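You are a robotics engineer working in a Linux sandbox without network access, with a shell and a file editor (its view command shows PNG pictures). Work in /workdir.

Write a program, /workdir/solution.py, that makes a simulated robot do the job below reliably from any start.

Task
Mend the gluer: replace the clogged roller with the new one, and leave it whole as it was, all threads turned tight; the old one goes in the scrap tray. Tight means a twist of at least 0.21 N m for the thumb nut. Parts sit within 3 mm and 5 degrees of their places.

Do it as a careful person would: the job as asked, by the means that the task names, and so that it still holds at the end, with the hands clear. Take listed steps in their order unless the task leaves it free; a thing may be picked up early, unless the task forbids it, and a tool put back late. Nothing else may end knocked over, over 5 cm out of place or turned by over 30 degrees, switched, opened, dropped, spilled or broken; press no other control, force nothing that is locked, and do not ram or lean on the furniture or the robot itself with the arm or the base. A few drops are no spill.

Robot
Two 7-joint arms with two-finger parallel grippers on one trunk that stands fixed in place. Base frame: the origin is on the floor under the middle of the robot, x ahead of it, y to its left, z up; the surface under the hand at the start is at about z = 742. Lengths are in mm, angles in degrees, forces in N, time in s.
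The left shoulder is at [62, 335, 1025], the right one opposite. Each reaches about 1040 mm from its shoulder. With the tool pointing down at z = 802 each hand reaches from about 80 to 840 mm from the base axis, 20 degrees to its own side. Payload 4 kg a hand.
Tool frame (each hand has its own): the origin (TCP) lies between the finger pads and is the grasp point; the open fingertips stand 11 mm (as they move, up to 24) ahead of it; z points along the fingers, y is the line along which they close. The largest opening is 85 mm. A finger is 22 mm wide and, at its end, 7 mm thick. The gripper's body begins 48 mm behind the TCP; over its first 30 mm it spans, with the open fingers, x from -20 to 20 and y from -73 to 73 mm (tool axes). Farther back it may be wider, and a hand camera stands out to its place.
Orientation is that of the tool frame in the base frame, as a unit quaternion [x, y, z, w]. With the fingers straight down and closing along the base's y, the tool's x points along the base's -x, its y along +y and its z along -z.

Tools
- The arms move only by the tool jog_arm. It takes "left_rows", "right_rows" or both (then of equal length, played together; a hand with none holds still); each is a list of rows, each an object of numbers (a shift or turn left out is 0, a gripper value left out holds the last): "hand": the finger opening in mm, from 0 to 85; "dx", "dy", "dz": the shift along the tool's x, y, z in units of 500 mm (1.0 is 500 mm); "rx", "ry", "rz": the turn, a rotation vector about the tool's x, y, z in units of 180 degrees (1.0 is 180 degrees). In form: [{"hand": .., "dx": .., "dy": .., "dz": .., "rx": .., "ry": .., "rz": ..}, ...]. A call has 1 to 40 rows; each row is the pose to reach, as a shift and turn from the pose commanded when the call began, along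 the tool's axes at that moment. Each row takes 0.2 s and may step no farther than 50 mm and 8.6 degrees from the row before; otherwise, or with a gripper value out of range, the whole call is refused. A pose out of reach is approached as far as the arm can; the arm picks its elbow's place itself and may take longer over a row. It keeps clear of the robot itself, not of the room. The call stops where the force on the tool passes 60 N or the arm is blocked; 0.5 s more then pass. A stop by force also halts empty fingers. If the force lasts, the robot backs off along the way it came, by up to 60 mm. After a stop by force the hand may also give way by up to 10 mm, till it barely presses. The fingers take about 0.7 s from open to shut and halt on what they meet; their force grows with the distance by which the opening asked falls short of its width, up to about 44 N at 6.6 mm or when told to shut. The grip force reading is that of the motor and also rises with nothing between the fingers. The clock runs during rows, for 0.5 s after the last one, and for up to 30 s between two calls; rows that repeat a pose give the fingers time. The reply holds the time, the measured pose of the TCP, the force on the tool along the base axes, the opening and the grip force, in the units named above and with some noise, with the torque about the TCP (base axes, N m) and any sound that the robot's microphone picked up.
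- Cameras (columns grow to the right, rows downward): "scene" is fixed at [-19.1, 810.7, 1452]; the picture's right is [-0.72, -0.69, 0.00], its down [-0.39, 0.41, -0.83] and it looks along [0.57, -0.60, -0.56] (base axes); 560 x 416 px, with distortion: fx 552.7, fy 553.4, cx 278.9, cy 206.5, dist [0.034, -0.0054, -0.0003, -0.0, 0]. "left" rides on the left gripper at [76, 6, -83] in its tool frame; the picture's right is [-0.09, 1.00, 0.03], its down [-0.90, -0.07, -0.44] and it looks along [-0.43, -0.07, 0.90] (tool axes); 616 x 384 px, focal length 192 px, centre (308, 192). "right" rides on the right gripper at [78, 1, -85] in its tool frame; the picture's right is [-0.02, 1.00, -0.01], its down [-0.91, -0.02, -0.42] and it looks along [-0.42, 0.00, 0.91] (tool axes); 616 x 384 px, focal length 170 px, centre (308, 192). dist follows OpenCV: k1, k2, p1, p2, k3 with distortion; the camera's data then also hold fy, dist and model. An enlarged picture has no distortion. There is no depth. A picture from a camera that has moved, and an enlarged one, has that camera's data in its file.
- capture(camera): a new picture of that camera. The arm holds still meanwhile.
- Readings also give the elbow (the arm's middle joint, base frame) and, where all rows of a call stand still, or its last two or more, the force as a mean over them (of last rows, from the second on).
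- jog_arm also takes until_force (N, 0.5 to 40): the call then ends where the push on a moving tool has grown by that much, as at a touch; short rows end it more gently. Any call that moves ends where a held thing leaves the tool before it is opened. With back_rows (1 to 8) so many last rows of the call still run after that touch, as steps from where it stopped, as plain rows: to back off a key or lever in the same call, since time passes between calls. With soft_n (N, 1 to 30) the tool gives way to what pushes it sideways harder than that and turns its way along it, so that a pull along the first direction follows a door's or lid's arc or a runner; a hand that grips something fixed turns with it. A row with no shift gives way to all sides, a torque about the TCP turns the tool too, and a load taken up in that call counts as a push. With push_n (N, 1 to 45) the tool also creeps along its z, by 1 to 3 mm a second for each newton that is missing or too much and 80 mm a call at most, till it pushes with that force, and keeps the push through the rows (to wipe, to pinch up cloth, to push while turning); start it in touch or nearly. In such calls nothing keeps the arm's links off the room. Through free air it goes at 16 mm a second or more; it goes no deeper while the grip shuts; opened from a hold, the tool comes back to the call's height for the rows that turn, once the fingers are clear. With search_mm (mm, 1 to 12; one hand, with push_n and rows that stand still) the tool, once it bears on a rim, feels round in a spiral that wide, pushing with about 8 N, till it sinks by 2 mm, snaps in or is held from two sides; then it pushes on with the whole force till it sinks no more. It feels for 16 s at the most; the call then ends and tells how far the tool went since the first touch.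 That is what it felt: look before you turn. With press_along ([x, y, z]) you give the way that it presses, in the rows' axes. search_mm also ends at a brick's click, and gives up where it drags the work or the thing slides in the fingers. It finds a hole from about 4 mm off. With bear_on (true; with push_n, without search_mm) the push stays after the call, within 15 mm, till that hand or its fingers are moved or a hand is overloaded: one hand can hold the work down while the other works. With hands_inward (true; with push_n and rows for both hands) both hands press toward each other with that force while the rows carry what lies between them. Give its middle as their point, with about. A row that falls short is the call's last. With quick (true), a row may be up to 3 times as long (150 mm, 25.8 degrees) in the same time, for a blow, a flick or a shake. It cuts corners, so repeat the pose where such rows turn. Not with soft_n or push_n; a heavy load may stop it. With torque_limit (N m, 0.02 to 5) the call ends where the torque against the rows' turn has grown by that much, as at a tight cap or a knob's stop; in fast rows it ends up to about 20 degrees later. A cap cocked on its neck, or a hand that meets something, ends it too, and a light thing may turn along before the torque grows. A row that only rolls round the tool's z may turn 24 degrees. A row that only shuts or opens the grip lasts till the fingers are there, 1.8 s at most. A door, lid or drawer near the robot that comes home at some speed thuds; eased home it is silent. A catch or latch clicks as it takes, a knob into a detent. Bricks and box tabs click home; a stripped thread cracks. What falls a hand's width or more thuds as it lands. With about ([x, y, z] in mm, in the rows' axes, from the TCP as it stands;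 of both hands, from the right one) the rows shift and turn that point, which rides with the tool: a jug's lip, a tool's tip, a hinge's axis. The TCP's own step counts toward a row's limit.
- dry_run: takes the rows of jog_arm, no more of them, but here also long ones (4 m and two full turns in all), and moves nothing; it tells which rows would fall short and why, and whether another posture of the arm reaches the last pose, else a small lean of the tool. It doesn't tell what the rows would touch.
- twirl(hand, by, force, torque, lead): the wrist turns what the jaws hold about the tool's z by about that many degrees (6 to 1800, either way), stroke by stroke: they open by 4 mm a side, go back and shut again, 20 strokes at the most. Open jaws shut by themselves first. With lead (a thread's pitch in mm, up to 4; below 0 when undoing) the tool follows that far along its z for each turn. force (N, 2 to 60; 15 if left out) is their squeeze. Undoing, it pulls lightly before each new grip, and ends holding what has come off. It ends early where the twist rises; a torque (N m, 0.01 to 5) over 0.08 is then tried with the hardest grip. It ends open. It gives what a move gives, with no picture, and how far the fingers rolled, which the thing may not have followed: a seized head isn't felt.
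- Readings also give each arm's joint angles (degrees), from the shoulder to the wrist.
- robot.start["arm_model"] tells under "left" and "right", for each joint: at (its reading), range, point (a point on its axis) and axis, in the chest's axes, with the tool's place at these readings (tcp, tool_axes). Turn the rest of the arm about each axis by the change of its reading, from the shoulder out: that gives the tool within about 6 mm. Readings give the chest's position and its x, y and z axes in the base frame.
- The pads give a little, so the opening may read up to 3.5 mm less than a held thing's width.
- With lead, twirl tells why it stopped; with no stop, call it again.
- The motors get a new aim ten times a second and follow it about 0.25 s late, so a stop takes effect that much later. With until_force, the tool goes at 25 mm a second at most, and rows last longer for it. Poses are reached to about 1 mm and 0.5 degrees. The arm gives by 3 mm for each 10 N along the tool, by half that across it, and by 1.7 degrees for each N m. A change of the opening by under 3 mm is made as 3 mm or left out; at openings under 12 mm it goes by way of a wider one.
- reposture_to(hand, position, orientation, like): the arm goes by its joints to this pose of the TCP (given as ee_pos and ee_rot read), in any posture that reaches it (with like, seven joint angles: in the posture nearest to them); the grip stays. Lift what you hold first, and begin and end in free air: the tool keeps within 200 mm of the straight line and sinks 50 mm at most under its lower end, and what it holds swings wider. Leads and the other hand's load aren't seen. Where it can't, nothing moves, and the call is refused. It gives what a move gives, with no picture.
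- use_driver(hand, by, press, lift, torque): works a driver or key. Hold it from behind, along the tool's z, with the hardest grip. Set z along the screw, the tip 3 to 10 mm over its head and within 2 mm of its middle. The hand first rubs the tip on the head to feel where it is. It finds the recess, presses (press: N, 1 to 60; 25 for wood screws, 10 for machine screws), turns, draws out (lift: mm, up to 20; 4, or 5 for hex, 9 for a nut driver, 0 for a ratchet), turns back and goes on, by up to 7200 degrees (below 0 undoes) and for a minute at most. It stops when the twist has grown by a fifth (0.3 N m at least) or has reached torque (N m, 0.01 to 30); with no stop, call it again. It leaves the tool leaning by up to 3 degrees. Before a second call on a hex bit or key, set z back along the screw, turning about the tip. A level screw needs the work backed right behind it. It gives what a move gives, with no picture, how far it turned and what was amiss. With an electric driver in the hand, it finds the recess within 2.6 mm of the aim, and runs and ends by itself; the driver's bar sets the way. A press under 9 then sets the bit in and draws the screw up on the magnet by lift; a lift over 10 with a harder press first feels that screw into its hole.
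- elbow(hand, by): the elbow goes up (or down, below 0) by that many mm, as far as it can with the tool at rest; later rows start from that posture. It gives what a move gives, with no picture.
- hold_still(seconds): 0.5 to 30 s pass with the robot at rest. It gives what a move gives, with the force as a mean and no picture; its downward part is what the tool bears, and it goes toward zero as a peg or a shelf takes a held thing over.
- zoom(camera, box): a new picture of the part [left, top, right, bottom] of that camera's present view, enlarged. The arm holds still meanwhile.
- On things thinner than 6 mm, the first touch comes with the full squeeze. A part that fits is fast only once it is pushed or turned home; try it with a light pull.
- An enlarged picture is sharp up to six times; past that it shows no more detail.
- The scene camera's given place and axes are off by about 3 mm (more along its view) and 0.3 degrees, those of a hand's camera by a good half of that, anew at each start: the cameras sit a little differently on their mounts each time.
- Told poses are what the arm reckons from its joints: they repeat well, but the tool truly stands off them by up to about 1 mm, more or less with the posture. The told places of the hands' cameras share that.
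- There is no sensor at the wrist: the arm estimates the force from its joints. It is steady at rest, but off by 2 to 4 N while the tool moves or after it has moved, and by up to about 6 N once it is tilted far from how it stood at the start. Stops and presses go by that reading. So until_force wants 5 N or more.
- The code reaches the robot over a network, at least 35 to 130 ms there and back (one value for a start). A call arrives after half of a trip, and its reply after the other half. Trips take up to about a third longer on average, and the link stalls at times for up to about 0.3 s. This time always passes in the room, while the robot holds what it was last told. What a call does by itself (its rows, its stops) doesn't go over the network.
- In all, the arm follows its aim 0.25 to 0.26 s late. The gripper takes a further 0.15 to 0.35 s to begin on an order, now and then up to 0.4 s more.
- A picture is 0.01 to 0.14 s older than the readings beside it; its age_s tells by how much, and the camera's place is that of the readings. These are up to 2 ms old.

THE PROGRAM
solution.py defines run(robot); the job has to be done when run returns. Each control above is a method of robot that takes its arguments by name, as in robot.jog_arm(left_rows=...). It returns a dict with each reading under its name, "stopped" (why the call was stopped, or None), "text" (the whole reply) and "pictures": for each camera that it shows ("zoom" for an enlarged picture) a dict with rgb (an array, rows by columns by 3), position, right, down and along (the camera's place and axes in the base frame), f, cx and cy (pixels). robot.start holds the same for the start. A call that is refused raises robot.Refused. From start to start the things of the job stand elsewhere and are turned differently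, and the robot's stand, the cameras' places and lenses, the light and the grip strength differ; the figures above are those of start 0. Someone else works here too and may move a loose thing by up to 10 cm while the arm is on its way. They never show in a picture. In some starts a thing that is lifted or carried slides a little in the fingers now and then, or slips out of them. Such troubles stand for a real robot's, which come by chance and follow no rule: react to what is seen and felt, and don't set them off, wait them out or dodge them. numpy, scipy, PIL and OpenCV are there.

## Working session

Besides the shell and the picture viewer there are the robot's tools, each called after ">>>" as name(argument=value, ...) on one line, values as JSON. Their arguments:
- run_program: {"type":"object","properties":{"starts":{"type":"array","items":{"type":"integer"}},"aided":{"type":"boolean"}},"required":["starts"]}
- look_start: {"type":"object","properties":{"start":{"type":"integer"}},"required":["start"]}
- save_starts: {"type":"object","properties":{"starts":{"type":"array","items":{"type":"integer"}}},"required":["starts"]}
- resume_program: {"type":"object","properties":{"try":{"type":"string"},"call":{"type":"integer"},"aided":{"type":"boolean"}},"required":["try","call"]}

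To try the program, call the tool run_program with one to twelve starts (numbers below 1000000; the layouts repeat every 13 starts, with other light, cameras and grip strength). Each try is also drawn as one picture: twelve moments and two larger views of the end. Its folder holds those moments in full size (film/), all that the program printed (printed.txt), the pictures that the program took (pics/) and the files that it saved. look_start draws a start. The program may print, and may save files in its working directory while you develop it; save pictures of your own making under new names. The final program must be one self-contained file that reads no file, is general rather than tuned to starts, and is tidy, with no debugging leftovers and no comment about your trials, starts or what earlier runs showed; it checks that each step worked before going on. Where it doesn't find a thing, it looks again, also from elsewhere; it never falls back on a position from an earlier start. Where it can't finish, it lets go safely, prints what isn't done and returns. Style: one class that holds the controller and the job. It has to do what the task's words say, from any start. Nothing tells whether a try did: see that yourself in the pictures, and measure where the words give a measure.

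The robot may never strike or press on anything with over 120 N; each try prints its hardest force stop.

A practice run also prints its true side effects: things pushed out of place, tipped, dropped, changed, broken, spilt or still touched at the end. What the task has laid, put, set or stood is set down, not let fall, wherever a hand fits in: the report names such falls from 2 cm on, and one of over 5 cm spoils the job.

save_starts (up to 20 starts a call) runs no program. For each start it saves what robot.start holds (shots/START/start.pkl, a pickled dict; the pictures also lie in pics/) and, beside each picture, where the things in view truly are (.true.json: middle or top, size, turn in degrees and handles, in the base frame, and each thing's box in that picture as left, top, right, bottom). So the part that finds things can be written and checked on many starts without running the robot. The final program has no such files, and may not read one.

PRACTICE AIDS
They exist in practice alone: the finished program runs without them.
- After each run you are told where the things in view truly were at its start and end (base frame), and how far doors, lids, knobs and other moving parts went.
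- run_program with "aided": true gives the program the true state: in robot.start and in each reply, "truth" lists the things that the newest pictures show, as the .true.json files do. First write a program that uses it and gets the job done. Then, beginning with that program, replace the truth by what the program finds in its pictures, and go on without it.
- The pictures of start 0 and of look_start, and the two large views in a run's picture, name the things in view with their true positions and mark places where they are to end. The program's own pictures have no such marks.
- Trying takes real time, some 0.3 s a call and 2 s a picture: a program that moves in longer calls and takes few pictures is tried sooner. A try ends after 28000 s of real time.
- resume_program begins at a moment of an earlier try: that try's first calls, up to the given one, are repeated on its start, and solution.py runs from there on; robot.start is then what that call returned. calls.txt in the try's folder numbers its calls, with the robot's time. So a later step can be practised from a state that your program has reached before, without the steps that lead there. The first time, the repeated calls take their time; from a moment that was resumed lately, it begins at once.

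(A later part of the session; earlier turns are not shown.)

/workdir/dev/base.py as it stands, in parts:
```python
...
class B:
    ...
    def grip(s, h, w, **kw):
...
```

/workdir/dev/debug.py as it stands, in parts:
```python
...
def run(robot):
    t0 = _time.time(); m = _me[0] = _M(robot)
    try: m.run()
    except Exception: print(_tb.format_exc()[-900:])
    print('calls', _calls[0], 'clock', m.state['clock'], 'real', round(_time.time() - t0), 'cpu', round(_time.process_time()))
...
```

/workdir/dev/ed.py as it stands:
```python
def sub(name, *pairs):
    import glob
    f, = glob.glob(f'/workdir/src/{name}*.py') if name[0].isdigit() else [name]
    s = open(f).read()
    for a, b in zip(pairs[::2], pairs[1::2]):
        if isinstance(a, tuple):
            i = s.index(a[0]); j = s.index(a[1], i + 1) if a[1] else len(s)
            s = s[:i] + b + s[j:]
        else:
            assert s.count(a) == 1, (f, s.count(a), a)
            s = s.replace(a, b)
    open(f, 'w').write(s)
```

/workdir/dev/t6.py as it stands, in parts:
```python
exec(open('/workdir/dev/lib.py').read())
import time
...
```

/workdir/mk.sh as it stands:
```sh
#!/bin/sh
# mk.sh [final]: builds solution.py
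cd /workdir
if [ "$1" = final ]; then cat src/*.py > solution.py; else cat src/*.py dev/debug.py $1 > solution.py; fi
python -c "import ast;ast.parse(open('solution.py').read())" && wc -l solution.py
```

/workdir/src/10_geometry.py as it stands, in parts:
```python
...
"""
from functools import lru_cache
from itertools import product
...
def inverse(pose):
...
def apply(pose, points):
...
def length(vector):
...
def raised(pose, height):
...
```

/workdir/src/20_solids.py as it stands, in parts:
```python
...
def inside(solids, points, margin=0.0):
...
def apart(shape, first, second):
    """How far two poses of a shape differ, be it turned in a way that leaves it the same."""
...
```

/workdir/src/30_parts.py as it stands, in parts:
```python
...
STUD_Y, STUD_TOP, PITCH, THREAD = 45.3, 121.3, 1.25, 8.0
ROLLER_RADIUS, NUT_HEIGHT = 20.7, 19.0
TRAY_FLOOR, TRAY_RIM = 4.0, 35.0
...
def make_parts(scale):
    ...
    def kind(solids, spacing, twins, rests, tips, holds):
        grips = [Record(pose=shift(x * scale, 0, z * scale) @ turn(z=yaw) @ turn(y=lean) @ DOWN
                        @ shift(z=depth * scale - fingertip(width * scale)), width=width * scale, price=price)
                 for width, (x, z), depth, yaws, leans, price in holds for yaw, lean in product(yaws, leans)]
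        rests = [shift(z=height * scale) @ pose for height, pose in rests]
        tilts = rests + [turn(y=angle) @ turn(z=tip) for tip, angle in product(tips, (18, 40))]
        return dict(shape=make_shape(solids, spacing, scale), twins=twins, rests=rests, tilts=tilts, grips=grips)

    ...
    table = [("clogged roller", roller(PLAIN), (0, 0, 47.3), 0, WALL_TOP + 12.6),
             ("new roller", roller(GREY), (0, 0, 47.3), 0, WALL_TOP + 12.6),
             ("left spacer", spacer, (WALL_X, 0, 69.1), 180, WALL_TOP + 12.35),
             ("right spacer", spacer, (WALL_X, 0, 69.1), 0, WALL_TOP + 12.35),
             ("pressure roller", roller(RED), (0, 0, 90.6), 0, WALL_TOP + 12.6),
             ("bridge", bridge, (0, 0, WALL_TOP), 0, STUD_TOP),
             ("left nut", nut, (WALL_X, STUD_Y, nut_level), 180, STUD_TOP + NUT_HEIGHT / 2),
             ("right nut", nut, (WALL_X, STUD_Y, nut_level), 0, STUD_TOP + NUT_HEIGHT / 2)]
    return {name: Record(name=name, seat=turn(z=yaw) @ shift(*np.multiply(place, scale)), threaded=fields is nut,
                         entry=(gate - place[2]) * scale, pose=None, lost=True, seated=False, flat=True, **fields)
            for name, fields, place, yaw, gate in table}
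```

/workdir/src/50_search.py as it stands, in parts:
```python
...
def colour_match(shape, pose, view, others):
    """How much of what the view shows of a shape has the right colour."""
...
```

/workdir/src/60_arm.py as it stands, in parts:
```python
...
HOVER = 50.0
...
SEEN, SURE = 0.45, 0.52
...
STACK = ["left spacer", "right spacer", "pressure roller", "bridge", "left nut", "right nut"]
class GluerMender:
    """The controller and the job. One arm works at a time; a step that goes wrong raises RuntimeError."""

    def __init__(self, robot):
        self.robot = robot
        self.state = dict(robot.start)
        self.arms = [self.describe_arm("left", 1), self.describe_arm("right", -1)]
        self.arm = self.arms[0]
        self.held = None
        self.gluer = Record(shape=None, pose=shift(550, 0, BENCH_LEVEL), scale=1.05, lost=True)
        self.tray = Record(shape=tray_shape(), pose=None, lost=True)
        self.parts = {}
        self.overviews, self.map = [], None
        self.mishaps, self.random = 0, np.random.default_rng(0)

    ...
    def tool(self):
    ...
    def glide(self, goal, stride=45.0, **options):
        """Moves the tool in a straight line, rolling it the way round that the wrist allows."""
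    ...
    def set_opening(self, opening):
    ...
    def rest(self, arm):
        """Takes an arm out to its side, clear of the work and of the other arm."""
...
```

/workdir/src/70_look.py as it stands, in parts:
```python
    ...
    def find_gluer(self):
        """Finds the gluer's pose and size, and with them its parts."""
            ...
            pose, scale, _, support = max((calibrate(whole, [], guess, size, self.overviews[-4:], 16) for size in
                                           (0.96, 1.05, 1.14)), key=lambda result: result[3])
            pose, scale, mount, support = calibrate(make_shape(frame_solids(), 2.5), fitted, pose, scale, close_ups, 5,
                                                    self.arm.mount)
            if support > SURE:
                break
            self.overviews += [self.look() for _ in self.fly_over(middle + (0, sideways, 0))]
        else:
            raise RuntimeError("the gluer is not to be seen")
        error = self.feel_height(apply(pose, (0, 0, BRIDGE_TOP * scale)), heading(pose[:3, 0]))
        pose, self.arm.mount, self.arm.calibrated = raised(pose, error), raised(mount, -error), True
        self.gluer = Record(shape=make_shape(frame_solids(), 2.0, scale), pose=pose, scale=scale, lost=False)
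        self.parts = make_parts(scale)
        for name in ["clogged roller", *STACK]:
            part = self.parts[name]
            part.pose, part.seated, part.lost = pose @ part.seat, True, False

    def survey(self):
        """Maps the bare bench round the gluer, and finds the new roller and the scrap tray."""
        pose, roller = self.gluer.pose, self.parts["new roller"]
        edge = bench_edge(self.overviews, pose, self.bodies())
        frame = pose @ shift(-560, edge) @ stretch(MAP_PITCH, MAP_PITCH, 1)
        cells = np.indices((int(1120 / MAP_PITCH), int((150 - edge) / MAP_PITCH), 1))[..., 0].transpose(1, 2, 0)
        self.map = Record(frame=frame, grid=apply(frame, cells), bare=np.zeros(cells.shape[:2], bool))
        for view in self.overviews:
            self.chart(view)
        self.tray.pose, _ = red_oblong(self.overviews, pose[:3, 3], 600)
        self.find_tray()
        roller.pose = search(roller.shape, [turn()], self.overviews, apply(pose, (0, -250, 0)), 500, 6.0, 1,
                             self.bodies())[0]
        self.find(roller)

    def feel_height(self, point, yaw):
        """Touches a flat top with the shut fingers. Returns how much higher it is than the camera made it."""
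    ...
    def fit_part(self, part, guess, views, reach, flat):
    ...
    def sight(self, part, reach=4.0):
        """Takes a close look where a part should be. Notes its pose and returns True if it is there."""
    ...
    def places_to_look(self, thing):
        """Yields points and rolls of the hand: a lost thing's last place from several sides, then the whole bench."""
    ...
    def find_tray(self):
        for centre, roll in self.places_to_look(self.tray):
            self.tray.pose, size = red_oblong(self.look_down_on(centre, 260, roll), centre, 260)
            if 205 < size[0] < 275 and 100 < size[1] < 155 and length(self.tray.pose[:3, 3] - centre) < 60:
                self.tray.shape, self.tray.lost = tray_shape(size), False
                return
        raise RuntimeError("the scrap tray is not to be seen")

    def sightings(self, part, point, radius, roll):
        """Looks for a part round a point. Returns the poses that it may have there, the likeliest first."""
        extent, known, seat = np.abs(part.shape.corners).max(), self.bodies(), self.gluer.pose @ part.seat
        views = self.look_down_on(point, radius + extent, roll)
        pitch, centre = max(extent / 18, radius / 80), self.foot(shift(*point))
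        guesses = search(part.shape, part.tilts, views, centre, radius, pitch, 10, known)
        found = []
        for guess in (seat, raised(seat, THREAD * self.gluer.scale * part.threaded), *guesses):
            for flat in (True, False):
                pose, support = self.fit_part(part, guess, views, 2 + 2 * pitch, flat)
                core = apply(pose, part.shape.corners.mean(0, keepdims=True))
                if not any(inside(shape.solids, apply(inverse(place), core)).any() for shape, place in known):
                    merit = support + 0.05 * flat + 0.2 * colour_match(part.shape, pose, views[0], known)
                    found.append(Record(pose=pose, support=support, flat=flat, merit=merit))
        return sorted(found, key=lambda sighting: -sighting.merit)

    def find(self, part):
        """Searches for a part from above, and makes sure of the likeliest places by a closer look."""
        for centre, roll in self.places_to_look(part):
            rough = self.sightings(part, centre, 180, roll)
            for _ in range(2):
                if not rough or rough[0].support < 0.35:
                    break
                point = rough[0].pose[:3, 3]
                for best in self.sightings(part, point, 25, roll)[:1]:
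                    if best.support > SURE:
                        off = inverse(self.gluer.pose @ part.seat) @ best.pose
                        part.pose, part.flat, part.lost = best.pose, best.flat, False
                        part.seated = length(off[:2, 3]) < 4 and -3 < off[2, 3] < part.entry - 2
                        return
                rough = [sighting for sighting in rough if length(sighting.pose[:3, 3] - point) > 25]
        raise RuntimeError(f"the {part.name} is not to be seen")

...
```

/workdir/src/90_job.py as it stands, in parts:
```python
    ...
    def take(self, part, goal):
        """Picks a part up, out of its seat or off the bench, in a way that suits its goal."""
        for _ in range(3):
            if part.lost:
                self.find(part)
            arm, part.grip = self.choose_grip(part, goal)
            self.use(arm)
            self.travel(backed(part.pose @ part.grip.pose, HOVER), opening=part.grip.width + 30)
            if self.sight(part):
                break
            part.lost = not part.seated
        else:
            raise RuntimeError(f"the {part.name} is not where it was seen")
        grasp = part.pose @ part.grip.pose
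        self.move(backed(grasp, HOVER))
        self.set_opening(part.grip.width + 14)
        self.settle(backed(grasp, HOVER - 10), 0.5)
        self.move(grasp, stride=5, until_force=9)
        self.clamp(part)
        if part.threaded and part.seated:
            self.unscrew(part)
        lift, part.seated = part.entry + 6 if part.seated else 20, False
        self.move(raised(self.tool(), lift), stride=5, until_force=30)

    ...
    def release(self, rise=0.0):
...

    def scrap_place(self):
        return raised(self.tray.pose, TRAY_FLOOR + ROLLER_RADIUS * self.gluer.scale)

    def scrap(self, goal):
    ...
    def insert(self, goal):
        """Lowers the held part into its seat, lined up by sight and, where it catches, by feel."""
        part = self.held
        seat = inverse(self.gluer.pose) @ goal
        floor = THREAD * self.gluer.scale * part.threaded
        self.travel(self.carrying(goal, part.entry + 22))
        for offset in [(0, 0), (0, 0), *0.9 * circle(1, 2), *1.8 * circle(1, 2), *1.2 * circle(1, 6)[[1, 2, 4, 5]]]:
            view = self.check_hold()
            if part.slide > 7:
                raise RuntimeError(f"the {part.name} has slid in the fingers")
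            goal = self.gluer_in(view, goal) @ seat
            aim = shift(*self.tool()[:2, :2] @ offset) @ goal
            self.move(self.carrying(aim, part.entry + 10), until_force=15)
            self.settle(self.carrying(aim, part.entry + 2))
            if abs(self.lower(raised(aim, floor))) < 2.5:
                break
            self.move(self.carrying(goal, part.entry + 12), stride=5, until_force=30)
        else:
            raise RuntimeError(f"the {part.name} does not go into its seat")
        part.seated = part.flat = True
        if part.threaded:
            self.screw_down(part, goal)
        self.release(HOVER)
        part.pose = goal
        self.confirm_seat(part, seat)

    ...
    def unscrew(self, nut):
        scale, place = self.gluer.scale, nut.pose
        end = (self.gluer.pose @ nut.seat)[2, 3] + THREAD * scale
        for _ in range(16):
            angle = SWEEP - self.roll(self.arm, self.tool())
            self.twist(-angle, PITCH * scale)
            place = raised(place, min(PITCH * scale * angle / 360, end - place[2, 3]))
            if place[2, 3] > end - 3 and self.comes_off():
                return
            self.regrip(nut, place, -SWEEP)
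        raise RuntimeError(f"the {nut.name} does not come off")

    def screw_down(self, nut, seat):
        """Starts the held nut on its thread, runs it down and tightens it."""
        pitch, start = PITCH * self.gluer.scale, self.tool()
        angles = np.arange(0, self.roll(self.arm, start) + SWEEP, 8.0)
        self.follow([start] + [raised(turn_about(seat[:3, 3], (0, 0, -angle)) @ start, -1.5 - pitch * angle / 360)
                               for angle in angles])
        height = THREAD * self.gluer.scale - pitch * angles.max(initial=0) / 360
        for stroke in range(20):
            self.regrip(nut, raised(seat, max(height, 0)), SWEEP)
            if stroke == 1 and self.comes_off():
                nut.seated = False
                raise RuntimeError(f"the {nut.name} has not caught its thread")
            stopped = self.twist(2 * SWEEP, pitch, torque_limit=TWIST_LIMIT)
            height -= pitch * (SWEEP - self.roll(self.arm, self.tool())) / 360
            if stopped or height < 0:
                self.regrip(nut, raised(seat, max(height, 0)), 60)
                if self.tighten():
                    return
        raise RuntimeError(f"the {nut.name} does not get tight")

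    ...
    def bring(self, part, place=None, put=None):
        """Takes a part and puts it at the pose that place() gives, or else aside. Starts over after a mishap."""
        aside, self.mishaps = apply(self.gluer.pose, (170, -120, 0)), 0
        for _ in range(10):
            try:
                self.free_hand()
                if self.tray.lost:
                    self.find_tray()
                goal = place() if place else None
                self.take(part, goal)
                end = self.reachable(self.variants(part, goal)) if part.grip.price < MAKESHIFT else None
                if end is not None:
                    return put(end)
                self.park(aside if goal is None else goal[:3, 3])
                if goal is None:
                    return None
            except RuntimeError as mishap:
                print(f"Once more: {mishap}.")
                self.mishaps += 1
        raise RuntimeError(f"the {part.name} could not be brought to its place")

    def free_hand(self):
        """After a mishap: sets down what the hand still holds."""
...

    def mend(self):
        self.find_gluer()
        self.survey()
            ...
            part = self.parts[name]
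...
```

>>> run_program(starts=[4,9,11,18,20,25])

```text
start 4: the program ran to its end; ended at 129 s after 80 calls; force stops 0; side effects: none; picture: runs/016_start4/film.png
truly, at the start (base frame, mm): new roller middle [520.0, 294.0, 758.0], turned 47.0 degrees; pressure roller middle [599.0, 37.0, 823.0], turned -88.0 degrees; spacer block middle [602.0, -52.0, 801.0], turned -88.0 degrees; spacer block middle [596.0, 125.0, 801.0], turned 92.0 degrees; bridge bar middle [599.0, 37.0, 848.0], turned -88.0 degrees; thumb nut middle [648.0, -39.0, 850.0], turned -88.0 degrees; thumb nut middle [550.0, 113.0, 850.0], turned -88.0 degrees; clogged roller middle [599.0, 37.0, 779.0], turned -88.0 degrees; scrap tray top [694.0, -273.0, 735.0], turned -92.0 degrees; roller cradle middle [520.0, 294.0, 736.0], turned -133.0 degrees; scrap tray middle [694.0, -273.0, 750.0], turned -92.0 degrees; leaflet middle [849.0, 356.0, 865.0], turned -77.0 degrees
truly, at the end (base frame, mm): new roller middle [481.0, -144.0, 752.0], turned -43.0 degrees; pressure roller middle [599.0, 37.0, 823.0], turned -88.0 degrees; spacer block middle [602.0, -52.0, 801.0], turned -88.0 degrees; spacer block middle [596.0, 125.0, 801.0], turned 92.0 degrees; bridge bar middle [599.0, 37.0, 848.0], turned -88.0 degrees; thumb nut middle [550.0, 113.0, 850.0], turned -88.0 degrees; clogged roller middle [599.0, 37.0, 779.0], turned -88.0 degrees; scrap tray top [694.0, -273.0, 735.0], turned -92.0 degrees
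calls 80 clock 129.4 real 113 cpu 21

start 9: the program ran to its end; ended at 103 s after 68 calls; force stops 0; side effects: none; picture: runs/016_start9/film.png
truly, at the start (base frame, mm): new roller middle [675.0, 596.0, 755.0], turned 24.0 degrees; pressure roller middle [596.0, 359.0, 834.0], turned -84.0 degrees; spacer block middle [606.0, 261.0, 809.0], turned -84.0 degrees; spacer block middle [585.0, 456.0, 809.0], turned 96.0 degrees; bridge bar middle [596.0, 359.0, 862.0], turned -84.0 degrees; thumb nut middle [656.0, 278.0, 865.0], turned 119.0 degrees; thumb nut middle [536.0, 439.0, 866.0], turned 0.0 degrees; clogged roller middle [596.0, 359.0, 785.0], turned -84.0 degrees; scrap tray top [725.0, 98.0, 735.0], turned -74.0 degrees
truly, at the end (base frame, mm): new roller middle [508.0, 142.0, 755.0], turned -39.0 degrees; pressure roller middle [596.0, 359.0, 834.0], turned -84.0 degrees; spacer block middle [606.0, 261.0, 809.0], turned -84.0 degrees; spacer block middle [585.0, 456.0, 809.0], turned 96.0 degrees; bridge bar middle [596.0, 359.0, 862.0], turned -84.0 degrees; thumb nut middle [656.0, 278.0, 865.0], turned 119.0 degrees; thumb nut middle [536.0, 439.0, 866.0], turned 0.0 degrees; clogged roller middle [596.0, 359.0, 785.0], turned -84.0 degrees; scrap tray top [725.0, 98.0, 735.0], turned -74.0 degrees; right punched insole middle [554.0, -551.0, 747.0], turned -82.0 degrees; insole rest middle [560.0, -550.0, 738.0], turned 6.0 degrees; roller cradle middle [558.0, 626.0, 738.0], turned -56.0 degrees
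calls 68 clock 103.4 real 98 cpu 20

start 11: the program ran to its end; ended at 100 s after 66 calls; force stops 0; side effects: none; picture: runs/016_start11/film.png
truly, at the start (base frame, mm): new roller middle [403.0, 372.0, 767.0], turned -32.0 degrees; pressure roller middle [547.0, 393.0, 842.0], turned -52.0 degrees; spacer block middle [606.0, 319.0, 819.0], turned -52.0 degrees; spacer block middle [489.0, 467.0, 819.0], turned 128.0 degrees; bridge bar middle [548.0, 393.0, 870.0], turned -52.0 degrees; thumb nut middle [638.0, 359.0, 873.0], turned -23.0 degrees; thumb nut middle [458.0, 428.0, 873.0], turned -6.0 degrees; clogged roller middle [548.0, 393.0, 795.0], turned -52.0 degrees; scrap tray top [800.0, 254.0, 747.0], turned -52.0 degrees
truly, at the end (base frame, mm): new roller middle [577.0, 172.0, 767.0], turned -7.0 degrees; pressure roller middle [547.0, 393.0, 842.0], turned -52.0 degrees; spacer block middle [606.0, 319.0, 819.0], turned -52.0 degrees; spacer block middle [489.0, 467.0, 819.0], turned 128.0 degrees; bridge bar middle [548.0, 393.0, 870.0], turned -52.0 degrees; thumb nut middle [638.0, 359.0, 873.0], turned -23.0 degrees; thumb nut middle [458.0, 428.0, 873.0], turned -6.0 degrees; clogged roller middle [548.0, 393.0, 795.0], turned -52.0 degrees; scrap tray top [800.0, 254.0, 747.0], turned -52.0 degrees; roller cradle middle [357.0, 682.0, 750.0], turned -4.0 degrees
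calls 66 clock 99.8 real 97 cpu 21

start 18: the program ran to its end; ended at 101 s after 66 calls; force stops 0; side effects: none; picture: runs/016_start18/film.png
truly, at the start (base frame, mm): new roller middle [522.0, 582.0, 773.0], turned -117.0 degrees; pressure roller middle [501.0, 214.0, 847.0], turned -89.0 degrees; spacer block middle [503.0, 118.0, 823.0], turned -89.0 degrees; spacer block middle [499.0, 310.0, 823.0], turned 91.0 degrees; bridge bar middle [502.0, 214.0, 875.0], turned -89.0 degrees; thumb nut middle [554.0, 131.0, 878.0], turned -29.0 degrees; thumb nut middle [450.0, 298.0, 877.0], turned -89.0 degrees; clogged roller middle [501.0, 214.0, 799.0], turned -89.0 degrees; scrap tray top [616.0, -89.0, 750.0], turned -80.0 degrees; roller cradle middle [490.0, 460.0, 753.0], turned -126.0 degrees; leaflet middle [793.0, 470.0, 884.0], turned -74.0 degrees; scrap tray middle [616.0, -89.0, 763.0], turned -80.0 degrees
truly, at the end (base frame, mm): new roller middle [393.0, 16.0, 770.0], turned 137.0 degrees; pressure roller middle [501.0, 214.0, 847.0], turned -89.0 degrees; spacer block middle [503.0, 118.0, 823.0], turned -89.0 degrees; spacer block middle [499.0, 310.0, 823.0], turned 91.0 degrees; bridge bar middle [502.0, 214.0, 875.0], turned -89.0 degrees; thumb nut middle [554.0, 131.0, 878.0], turned -29.0 degrees; thumb nut middle [450.0, 298.0, 877.0], turned -89.0 degrees; clogged roller middle [501.0, 214.0, 799.0], turned -89.0 degrees; scrap tray top [616.0, -89.0, 750.0], turned -80.0 degrees; right punched insole middle [383.0, -689.0, 761.0], turned -87.0 degrees; insole rest middle [388.0, -688.0, 753.0], turned 1.0 degrees; right pegged last middle [572.0, -644.0, 784.0], turned 4.0 degrees; roller cradle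 middle [490.0, 460.0, 753.0], turned -126.0 degrees; left pegged last middle [574.0, -739.0, 784.0], turned -2.0 degrees
calls 66 clock 100.9 real 97 cpu 21

start 20: the program ran to its end; ended at 104 s after 65 calls; force stops 0; side effects: none; picture: runs/016_start20/film.png
truly, at the start (base frame, mm): new roller middle [558.0, 711.0, 771.0], turned -131.0 degrees; pressure roller middle [509.0, 410.0, 844.0], turned -97.0 degrees; spacer block middle [497.0, 311.0, 820.0], turned -97.0 degrees; spacer block middle [521.0, 509.0, 820.0], turned 83.0 degrees; bridge bar middle [510.0, 410.0, 873.0], turned -97.0 degrees; thumb nut middle [551.0, 317.0, 877.0], turned -159.0 degrees; thumb nut middle [469.0, 504.0, 876.0], turned -97.0 degrees; clogged roller middle [509.0, 410.0, 795.0], turned -97.0 degrees; scrap tray top [583.0, 90.0, 745.0], turned -113.0 degrees; scrap tray middle [583.0, 90.0, 759.0], turned -113.0 degrees
truly, at the end (base frame, mm): new roller middle [371.0, 221.0, 765.0], turned 128.0 degrees; pressure roller middle [509.0, 410.0, 844.0], turned -97.0 degrees; spacer block middle [497.0, 311.0, 820.0], turned -97.0 degrees; spacer block middle [521.0, 509.0, 820.0], turned 83.0 degrees; bridge bar middle [510.0, 410.0, 873.0], turned -97.0 degrees; thumb nut middle [551.0, 317.0, 877.0], turned -159.0 degrees; thumb nut middle [469.0, 504.0, 876.0], turned -97.0 degrees; clogged roller middle [509.0, 410.0, 795.0], turned -97.0 degrees; scrap tray top [583.0, 90.0, 745.0], turned -113.0 degrees; left pegged last middle [447.0, -544.0, 781.0], turned -10.0 degrees; right pegged last middle [458.0, -450.0, 781.0], turned -4.0 degrees; right punched insole middle [265.0, -467.0, 756.0], turned -95.0 degrees; insole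 rest middle [270.0, -467.0, 747.0], turned -7.0 degrees; left punched insole middle [244.0, -676.0, 756.0], turned -99.0 degrees; insole rest middle [239.0, -675.0, 747.0], turned -7.0 degrees
calls 65 clock 103.7 real 100 cpu 20

start 25: the program ran to its end; ended at 129 s after 82 calls; force stops 0; side effects: none; picture: runs/016_start25/film.png
truly, at the start (base frame, mm): new roller middle [607.0, 370.0, 776.0], turned 84.0 degrees; pressure roller middle [490.0, 88.0, 838.0], turned -86.0 degrees; spacer block middle [495.0, 2.0, 817.0], turned -86.0 degrees; spacer block middle [484.0, 173.0, 817.0], turned 94.0 degrees; bridge bar middle [490.0, 88.0, 863.0], turned -86.0 degrees; thumb nut middle [539.0, 16.0, 866.0], turned -34.0 degrees; thumb nut middle [441.0, 160.0, 866.0], turned 79.0 degrees; clogged roller middle [490.0, 88.0, 796.0], turned -86.0 degrees; scrap tray top [594.0, -194.0, 753.0], turned -100.0 degrees; roller cradle middle [563.0, 342.0, 755.0], turned -100.0 degrees; scrap tray middle [594.0, -194.0, 768.0], turned -100.0 degrees; leaflet middle [802.0, 402.0, 878.0], turned -94.0 degrees
truly, at the end (base frame, mm): new roller middle [381.0, -90.0, 770.0], turned -41.0 degrees; pressure roller middle [490.0, 88.0, 838.0], turned -86.0 degrees; spacer block middle [495.0, 2.0, 817.0], turned -86.0 degrees; spacer block middle [484.0, 173.0, 817.0], turned 94.0 degrees; bridge bar middle [490.0, 88.0, 863.0], turned -86.0 degrees; thumb nut middle [539.0, 16.0, 866.0], turned -34.0 degrees; thumb nut middle [441.0, 160.0, 866.0], turned 79.0 degrees; clogged roller middle [490.0, 88.0, 796.0], turned -86.0 degrees; scrap tray top [594.0, -194.0, 753.0], turned -100.0 degrees; right punched insole middle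 [403.0, -820.0, 764.0], turned -84.0 degrees; insole rest middle [409.0, -819.0, 755.0], turned 4.0 degrees; right pegged last middle [591.0, -768.0, 788.0], turned 7.0 degrees
calls 82 clock 128.9 real 115 cpu 21
```

```bash
cd /workdir && for s in 4 9 25; do echo == $s; cut -c1-210 runs/016_start$s/log.txt | grep -v "calibrate.*sup 0... $"; done; grep -h "sightings\|find ->\|sight new\|hold" runs/016_start{11,18,20}/log.txt | cut -c1-170; python dev/m.py v/a.png 2 0.55 runs/016_start{4,9,25}/s00[12].jpg
```

```text
== 4
[19 24]   calibrate [597.4  35.6 728.7][-87.8   0.   -0. ] scale 1.0181 sup 0.71 mount [-0.68  0.92 -0.02] [ 0.01  0.11 -0.02]
[25 42]   feel_height -> 0.53
[40 64]   calibrate [598.5  36.1 729.2][-87.7   0.   -0. ] scale 1.0000 sup 0.69 mount [ 2.61  1.   -2.41] [-0.07 -0.03 -0.04]
[46 71]   find_tray -> [ 693.8 -273.2  729.2][88.5  0.   0. ] [241.15 117.55  70.  ]
[46 71] find new roller
[53 85]   s1 sightings new roller r180 5.7s [-260  -70   22]F 0.57/0.70 [-260  -70   25] 0.60/0.69 [-260  -70   26] 0.60/0.68 [-258  -70   36]F 0.36/0.49
[57 94]   s2 sightings new roller r25 1.9s [-259  -70   26]F 0.55/0.69 [-259  -70   27] 0.59/0.68 [-259  -70   27] 0.59/0.68 [-257  -69   36]F 0.27/0.41
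[57 94]   find -> [517.9 292.3 755.1][-133.4   -0.2    0. ] flat True seated False
[57 94]   survey -> 
[57 94] bring === new roller
[57 94]   choose_grip -> left [517.9 292.3 764.8][46.6  0.2 -0. ] w 42 price 0 roll 52 strain 2 clash 4
[61 100]   f3 sight new roller 0.68 d [-0.7 -0.2  1.1  0.  -0.2 -0.1]
[71 114]   f4 hold new roller 0.69/0.70 slide 0.5 d [ 0.2 -0.4  0.   0.   0.4 -0.1]
[76 121]   lower -> 0.58 miss [-0.04 -0.31] F [-1.8  0.2  0.4] at [ 175.  -124.    21.1][-135.    0.   -0.]
== 9
[19 24]   calibrate [596.1 358.7 732.7][-83.8   0.   -0. ] scale 1.1320 sup 0.72 mount [0.12 1.56 0.  ] [ 0.12  0.15 -0.18]
[25 39]   feel_height -> -2.15
[31 45]   find_tray -> [726.6  98.6 730.5][-73.7   0.    0. ] [232.78 124.15  70.  ]
[31 45] find new roller
[37 54]   s1 sightings new roller r180 5.8s [-228  104   23]F 0.56/0.70 [-228  104   22] 0.56/0.65 [-228  104   22] 0.56/0.65 [-228  107   40]F 0.35/0.48
[43 64]   s2 sightings new roller r25 2.1s [-228  104   23]F 0.62/0.76 [-228  104   23] 0.62/0.72 [-228  104   23] 0.62/0.72 [-230  104   39]F 0.29/0.42
[43 64]   find -> [675.2 596.5 753.8][23.7 -0.3 -0. ] flat True seated False
[43 64]   survey -> 
[43 64] bring === new roller
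[43 64]   choose_grip -> left [675.1 596.5 761.4][23.7 -0.3 -0. ] w 47 price 0 roll 1 strain 0 clash 10
[47 69]   f3 sight new roller 0.66 d [-0.3  0.3  0.8  0.   0.2 -0. ]
[59 89]   f4 hold new roller 0.60/0.74 slide 4.8 d [-0.6 -0.1  4.8 -0.   0.  -0.1]
[64 95]   lower -> 0.13 miss [ 0.5  -0.29] F [-0.8 -2.  -4.1] at [ 205.  -111.    23.4][45. -0. -0.]
== 25
[19 24]   calibrate [490.3  86.8 746.2][-86.4  -0.    0. ] scale 0.9776 sup 0.66 mount [ 1.17  0.48 -0.  ] [-0.06  0.2  -0.26]
[25 41]   feel_height -> 3.55
[40 63]   calibrate [489.5  87.8 749.7][-86.4  -0.    0. ] scale 1.0000 sup 0.67 mount [ 1.15 -0.42 -1.44] [ 0.12  0.19 -0.1 ]
[46 72]   find_tray -> [ 594.3 -194.   749.7][79.7  0.   0. ] [242.15 118.18  70.  ]
[46 72] find new roller
[53 84]   s1 sightings new roller r180 5.4s [-273  140   21]F 0.51/0.68 [-273  140   26] 0.54/0.66 [-274  141   25] 0.53/0.65 [-274  142   34]F 0.42/0.60
[59 93]   s2 sightings new roller r25 1.7s [-274  135   26] 0.64/0.76 [-274  134   24]F 0.59/0.76 [-274  135   26] 0.64/0.75 [-273  136   35]F 0.34/0.50
[59 93]   find -> [607.6 369.  775.5][-95.6  -0.1  -1.7] flat False seated False
[59 93]   survey -> 
[59 93] bring === new roller
[59 93]   choose_grip -> left [607.9 369.  785.9][84.4  0.1  1.7] w 40 price 0 roll 81 strain 4 clash 12
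[63 99]   f3 sight new roller 0.65 d [ 0.1 -0.5  0.1 -0.2  0.3 -0.1]
[73 114]   f4 hold new roller 0.56/0.66 slide 4.3 d [-0.7 -0.1  4.3  0.   0.  -0.1]
[78 121]   lower -> -0.09 miss [0.89 0.37] F [-0.5  1.2 -3. ] at [ 170.  -122.    20.2][-135.   -0.    0.]
[37 55]   s1 sightings new roller r180 6.0s [ -74 -126   22]F 0.61/0.79 [ -74 -126   23] 0.61/0.74 [ -74 -126   22] 0.61/0.74 [ -72 -121   38]F 0.35/0.53
[41 63]   s2 sightings new roller r25 2.3s [ -74 -126   22]F 0.61/0.78 [ -74 -126   23] 0.61/0.74 [ -74 -126   23] 0.61/0.73 [ -75 -124   38]F 0.23/0.38
[41 63]   find -> [403.6 373.  765.8][-32.1  -0.2  -0. ] flat True seated False
[45 70]   f3 sight new roller 0.62 d [-0.1 -0.2  0.2  0.   0.1 -0. ]
[57 86]   f4 hold new roller 0.63/0.75 slide 3.8 d [-0.6 -0.2  3.8 -0.  -0.1 -0.1]
[37 56]   s1 sightings new roller r180 6.0s [-369   30   23]F 0.62/0.81 [-368   29   25] 0.64/0.79 [-368   29   25] 0.64/0.78 [-365   30   39]F 0.39/0.56
[43 66]   s2 sightings new roller r25 2.0s [-369   29   25]F 0.65/0.83 [-369   29   26] 0.67/0.80 [-369   29   26] 0.67/0.79 [-368   30   38]F 0.24/0.40
[43 66]   find -> [522.3 583.3 771.2][-116.9   -2.6   -0. ] flat True seated False
[47 71]   f3 sight new roller 0.72 d [ 0.6  0.1  1.2  0.  -0.6  0.1]
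[57 86]   f4 hold new roller 0.69/0.69 slide 0.5 d [-0.1  0.5  0.  -0.   0.3 -0.1]
[36 59]   s1 sightings new roller r180 5.9s [-303   12   25]F 0.63/0.81 [-304   12   29] 0.66/0.79 [-304   12   29] 0.66/0.78 [-304   11   40]F 0.37/0.54
[42 70]   s2 sightings new roller r25 2.0s [-304   12   31] 0.72/0.83 [-304   12   31] 0.72/0.82 [-304   12   29]F 0.66/0.82 [-305   12   41]F 0.28/0.44
[42 70]   find -> [558.2 710.7 770.5][49.1 -0.2  1.2] flat False seated False
[46 76]   f3 sight new roller 0.75 d [-0.3 -0.4  0.5  0.1  0.  -0. ]
[56 90]   f4 hold new roller 0.69/0.69 slide 0.4 d [-0.2  0.   0.4 -0.  -0.2 -0. ]
```

View /workdir/v/a.png

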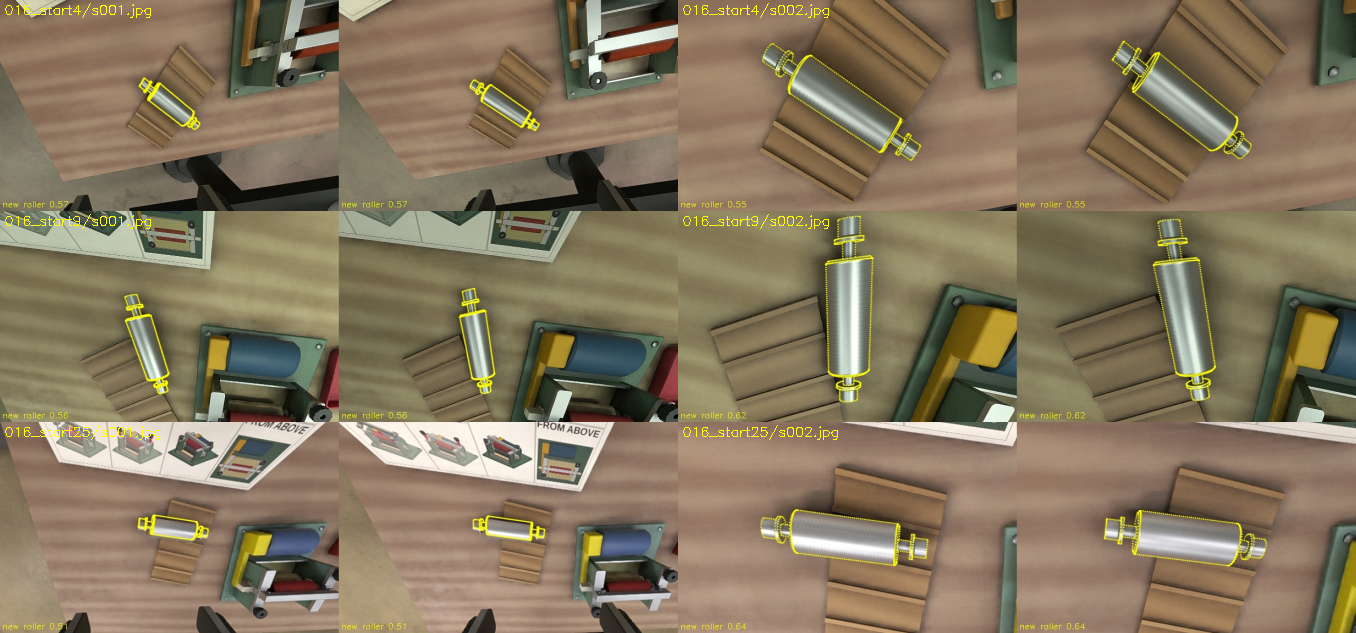

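```bash
cd /workdir && python - <<'E'
import sys; sys.path.insert(0,'/workdir/dev')
from ed import sub
sub('10', 'from functools import lru_cache', 'from contextlib import suppress\nfrom functools import lru_cache')
sub('30', 'pose=None, lost=True, seated=False, flat=True, **fields)', 'pose=None, lost=True, flat=True, seated=False, done=False,\n                         **fields)')
sub('60', '''    """The controller and the job. One arm works at a time; a step that goes wrong raises RuntimeError."""''',
'''    """The controller and the job.

    One arm works at a time. A step that goes wrong raises RuntimeError, a search that finds nothing LookupError.
    """''', 'self.overviews, self.map = [], None', 'self.overviews, self.map, self.surveyed = [], None, False')
sub('70', 'RuntimeError("the gluer is not to be seen")', 'LookupError("the gluer is not to be seen")',
'RuntimeError("the scrap tray is not to be seen")', 'LookupError("the scrap tray is not to be seen")',
'RuntimeError(f"the {part.name} is not to be seen")', 'LookupError(f"the {part.name} is not to be seen")',
'part.pose, part.seated, part.lost = pose @ part.seat, True, False', 'part.pose, part.lost, part.seated, part.done = pose @ part.seat, False, True, name in STACK',
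'        self.find(roller)\n', '        self.find(roller)\n        self.surveyed = True\n',
('        for guess in (seat, raised(seat', '        return sorted(found'), '''        for guess, flat in product([seat, raised(seat, part.thread), *guesses], (True, False)):
            pose, support = self.fit_part(part, guess, views, 2 + 2 * pitch, flat)
            core = apply(pose, part.shape.corners.mean(0, keepdims=True))
            buried = any(inside(shape.solids, apply(inverse(place), core), -5).any() for shape, place in known)
            if not buried and not (flat and abs(pose[2, 3] - guess[2, 3]) > 1.5):
                merit = support + 0.05 * flat + 0.2 * colour_match(part.shape, pose, views[0], known)
                found.append(Record(pose=pose, support=support, flat=flat, merit=merit))
''',
('        for centre, roll in self.places_to_look(part):', '        raise LookupError(f"the {part.name}'), '''        seat = self.gluer.pose @ part.seat
        for centre, roll in self.places_to_look(part):
            points = [rough.pose[:3, 3] for rough in self.sightings(part, centre, 180, roll) if rough.support > 0.35]
            for point in points[:1] + [other for other in points if length(other - points[0]) > 25][:1]:
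                close = self.sightings(part, point, 25, roll)
                if close and close[0].support > SURE:
                    part.pose, part.flat, part.lost = close[0].pose, close[0].flat, False
                    height = np.clip((part.pose - seat)[2, 3], 0, part.entry - 5)
                    part.seated = apart(part.shape, part.pose, raised(seat, height)) < 4
                    return
''')
sub('30', 'threaded=fields is nut,\n                         entry=(gate - place[2]) * scale, pose=None, lost=True, flat=True, seated=False, done=False,\n                         **fields)',
'''
                         entry=(gate - place[2]) * scale, thread=THREAD * scale * (fields is nut),
                         pose=None, lost=True, flat=True, seated=False, done=False, **fields)''')
s=open('/workdir/src/30_parts.py').read().replace('scale)), \n','scale)),\n'); open('/workdir/src/30_parts.py','w').write(s)
sub('90', '''            if self.sight(part):
                break
            part.lost = not part.seated
''', '''            if self.sight(part) or part.seated:
                break
            part.lost = True
''', '''        if part.threaded and part.seated:''', '''        part.done = False
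        if part.thread and part.seated:''',
'''            self.set_opening(part.grip.width + 14)
            raise''', '''            part.lost = True
            self.set_opening(part.grip.width + 14)
            raise''',
'        floor = THREAD * self.gluer.scale * part.threaded\n', '', 'raised(aim, floor)', 'raised(aim, part.thread)', 'if part.threaded:', 'if part.thread:',
'[2, 3] + THREAD * scale', '[2, 3] + nut.thread', 'height = THREAD * self.gluer.scale -', 'height = nut.thread -',
'''                    return put(end)
''', '''                    put(end)
                    part.done = True
                    return
''', 'return None\n            except', 'return\n            except',
('    def mend(self):', None), '''    def strip(self):
        """Takes the gluer apart, scraps the clogged roller and fetches what has fallen on the way."""
        for name in reversed(["new roller", *STACK]):
            if self.parts[name].seated:
                self.bring(self.parts[name])
        if not self.parts["clogged roller"].done:
            self.bring(self.parts["clogged roller"], self.scrap_place, self.scrap)
        for part in (self.parts[name] for name in STACK):
            if part.lost or np.abs((inverse(self.gluer.pose) @ part.pose)[:2, 3]).max() < 80 * self.gluer.scale:
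                self.bring(part)

    def rebuild(self):
        for name in ["new roller", *STACK]:
            self.bring(self.parts[name], self.seat_of, self.insert)

    def withdraw(self):
        """Sets down what is still held, right below the hand if need be, and takes both hands clear."""
        with suppress(RuntimeError):
            self.free_hand()
        with suppress(RuntimeError):
            if self.held:
                self.glide(raised(self.tool(), (self.gluer.pose - self.tool())[2, 3]), stride=5, until_force=6)
                self.release(HOVER)
        for arm in sorted(self.arms, key=lambda arm: arm is not self.arm):
            with suppress(RuntimeError):
                self.rest(arm)

    def mend(self):
        """Does the job. If a part can't be found or fitted, the gluer is opened again, as it may have fallen in."""
        for _ in range(3):
            try:
                if self.gluer.lost:
                    self.find_gluer()
                if not self.surveyed:
                    self.survey()
                self.strip()
                self.rebuild()
                print("The gluer is mended.")
                break
            except (RuntimeError, LookupError) as failure:
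                print(f"Set back: {failure}.")
        else:
            undone = [name for name, part in self.parts.items() if not part.done] or ["clogged roller", "new roller"]
            print(f"Not finished. Still to be put in place: the {', the '.join(undone)}.")
        self.withdraw()


def run(robot):
    GluerMender(robot).mend()
''', 'goal = place() if place else None', 'goal = place(part) if place else None', 'that place() gives', 'that place gives for it',
'''    def scrap_place(self):
        return raised(self.tray.pose, TRAY_FLOOR + ROLLER_RADIUS * self.gluer.scale)
''', '''    def seat_of(self, part):
        return self.gluer.pose @ part.seat

    def scrap_place(self, part):
        return raised(self.tray.pose @ part.rests[0], TRAY_FLOOR)
''', '(self.gluer.pose @ nut.seat)[2, 3]', 'self.seat_of(nut)[2, 3]')
s=open('/workdir/src/70_look.py').read().replace('self.gluer.pose @ part.seat','self.seat_of(part)'); open('/workdir/src/70_look.py','w').write(s)
sub('/workdir/dev/debug.py', 'try: m.run()', 'try: m.mend()')
E
grep -n "threaded" src/*.py; ./mk.sh
```

```text
1652 solution.py
```

```bash
cd /workdir && python - <<'E'
import sys; sys.path.insert(0,'/workdir/dev')
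from ed import sub
sub('70', ('            core = apply(pose', '                merit ='), '''            another = any(length((pose - place)[:3, 3]) < 6 for _, place in known)
            if not another and not (flat and abs(pose[2, 3] - guess[2, 3]) > 1.5):
''')
E
./mk.sh
```

```text
1651 solution.py
```

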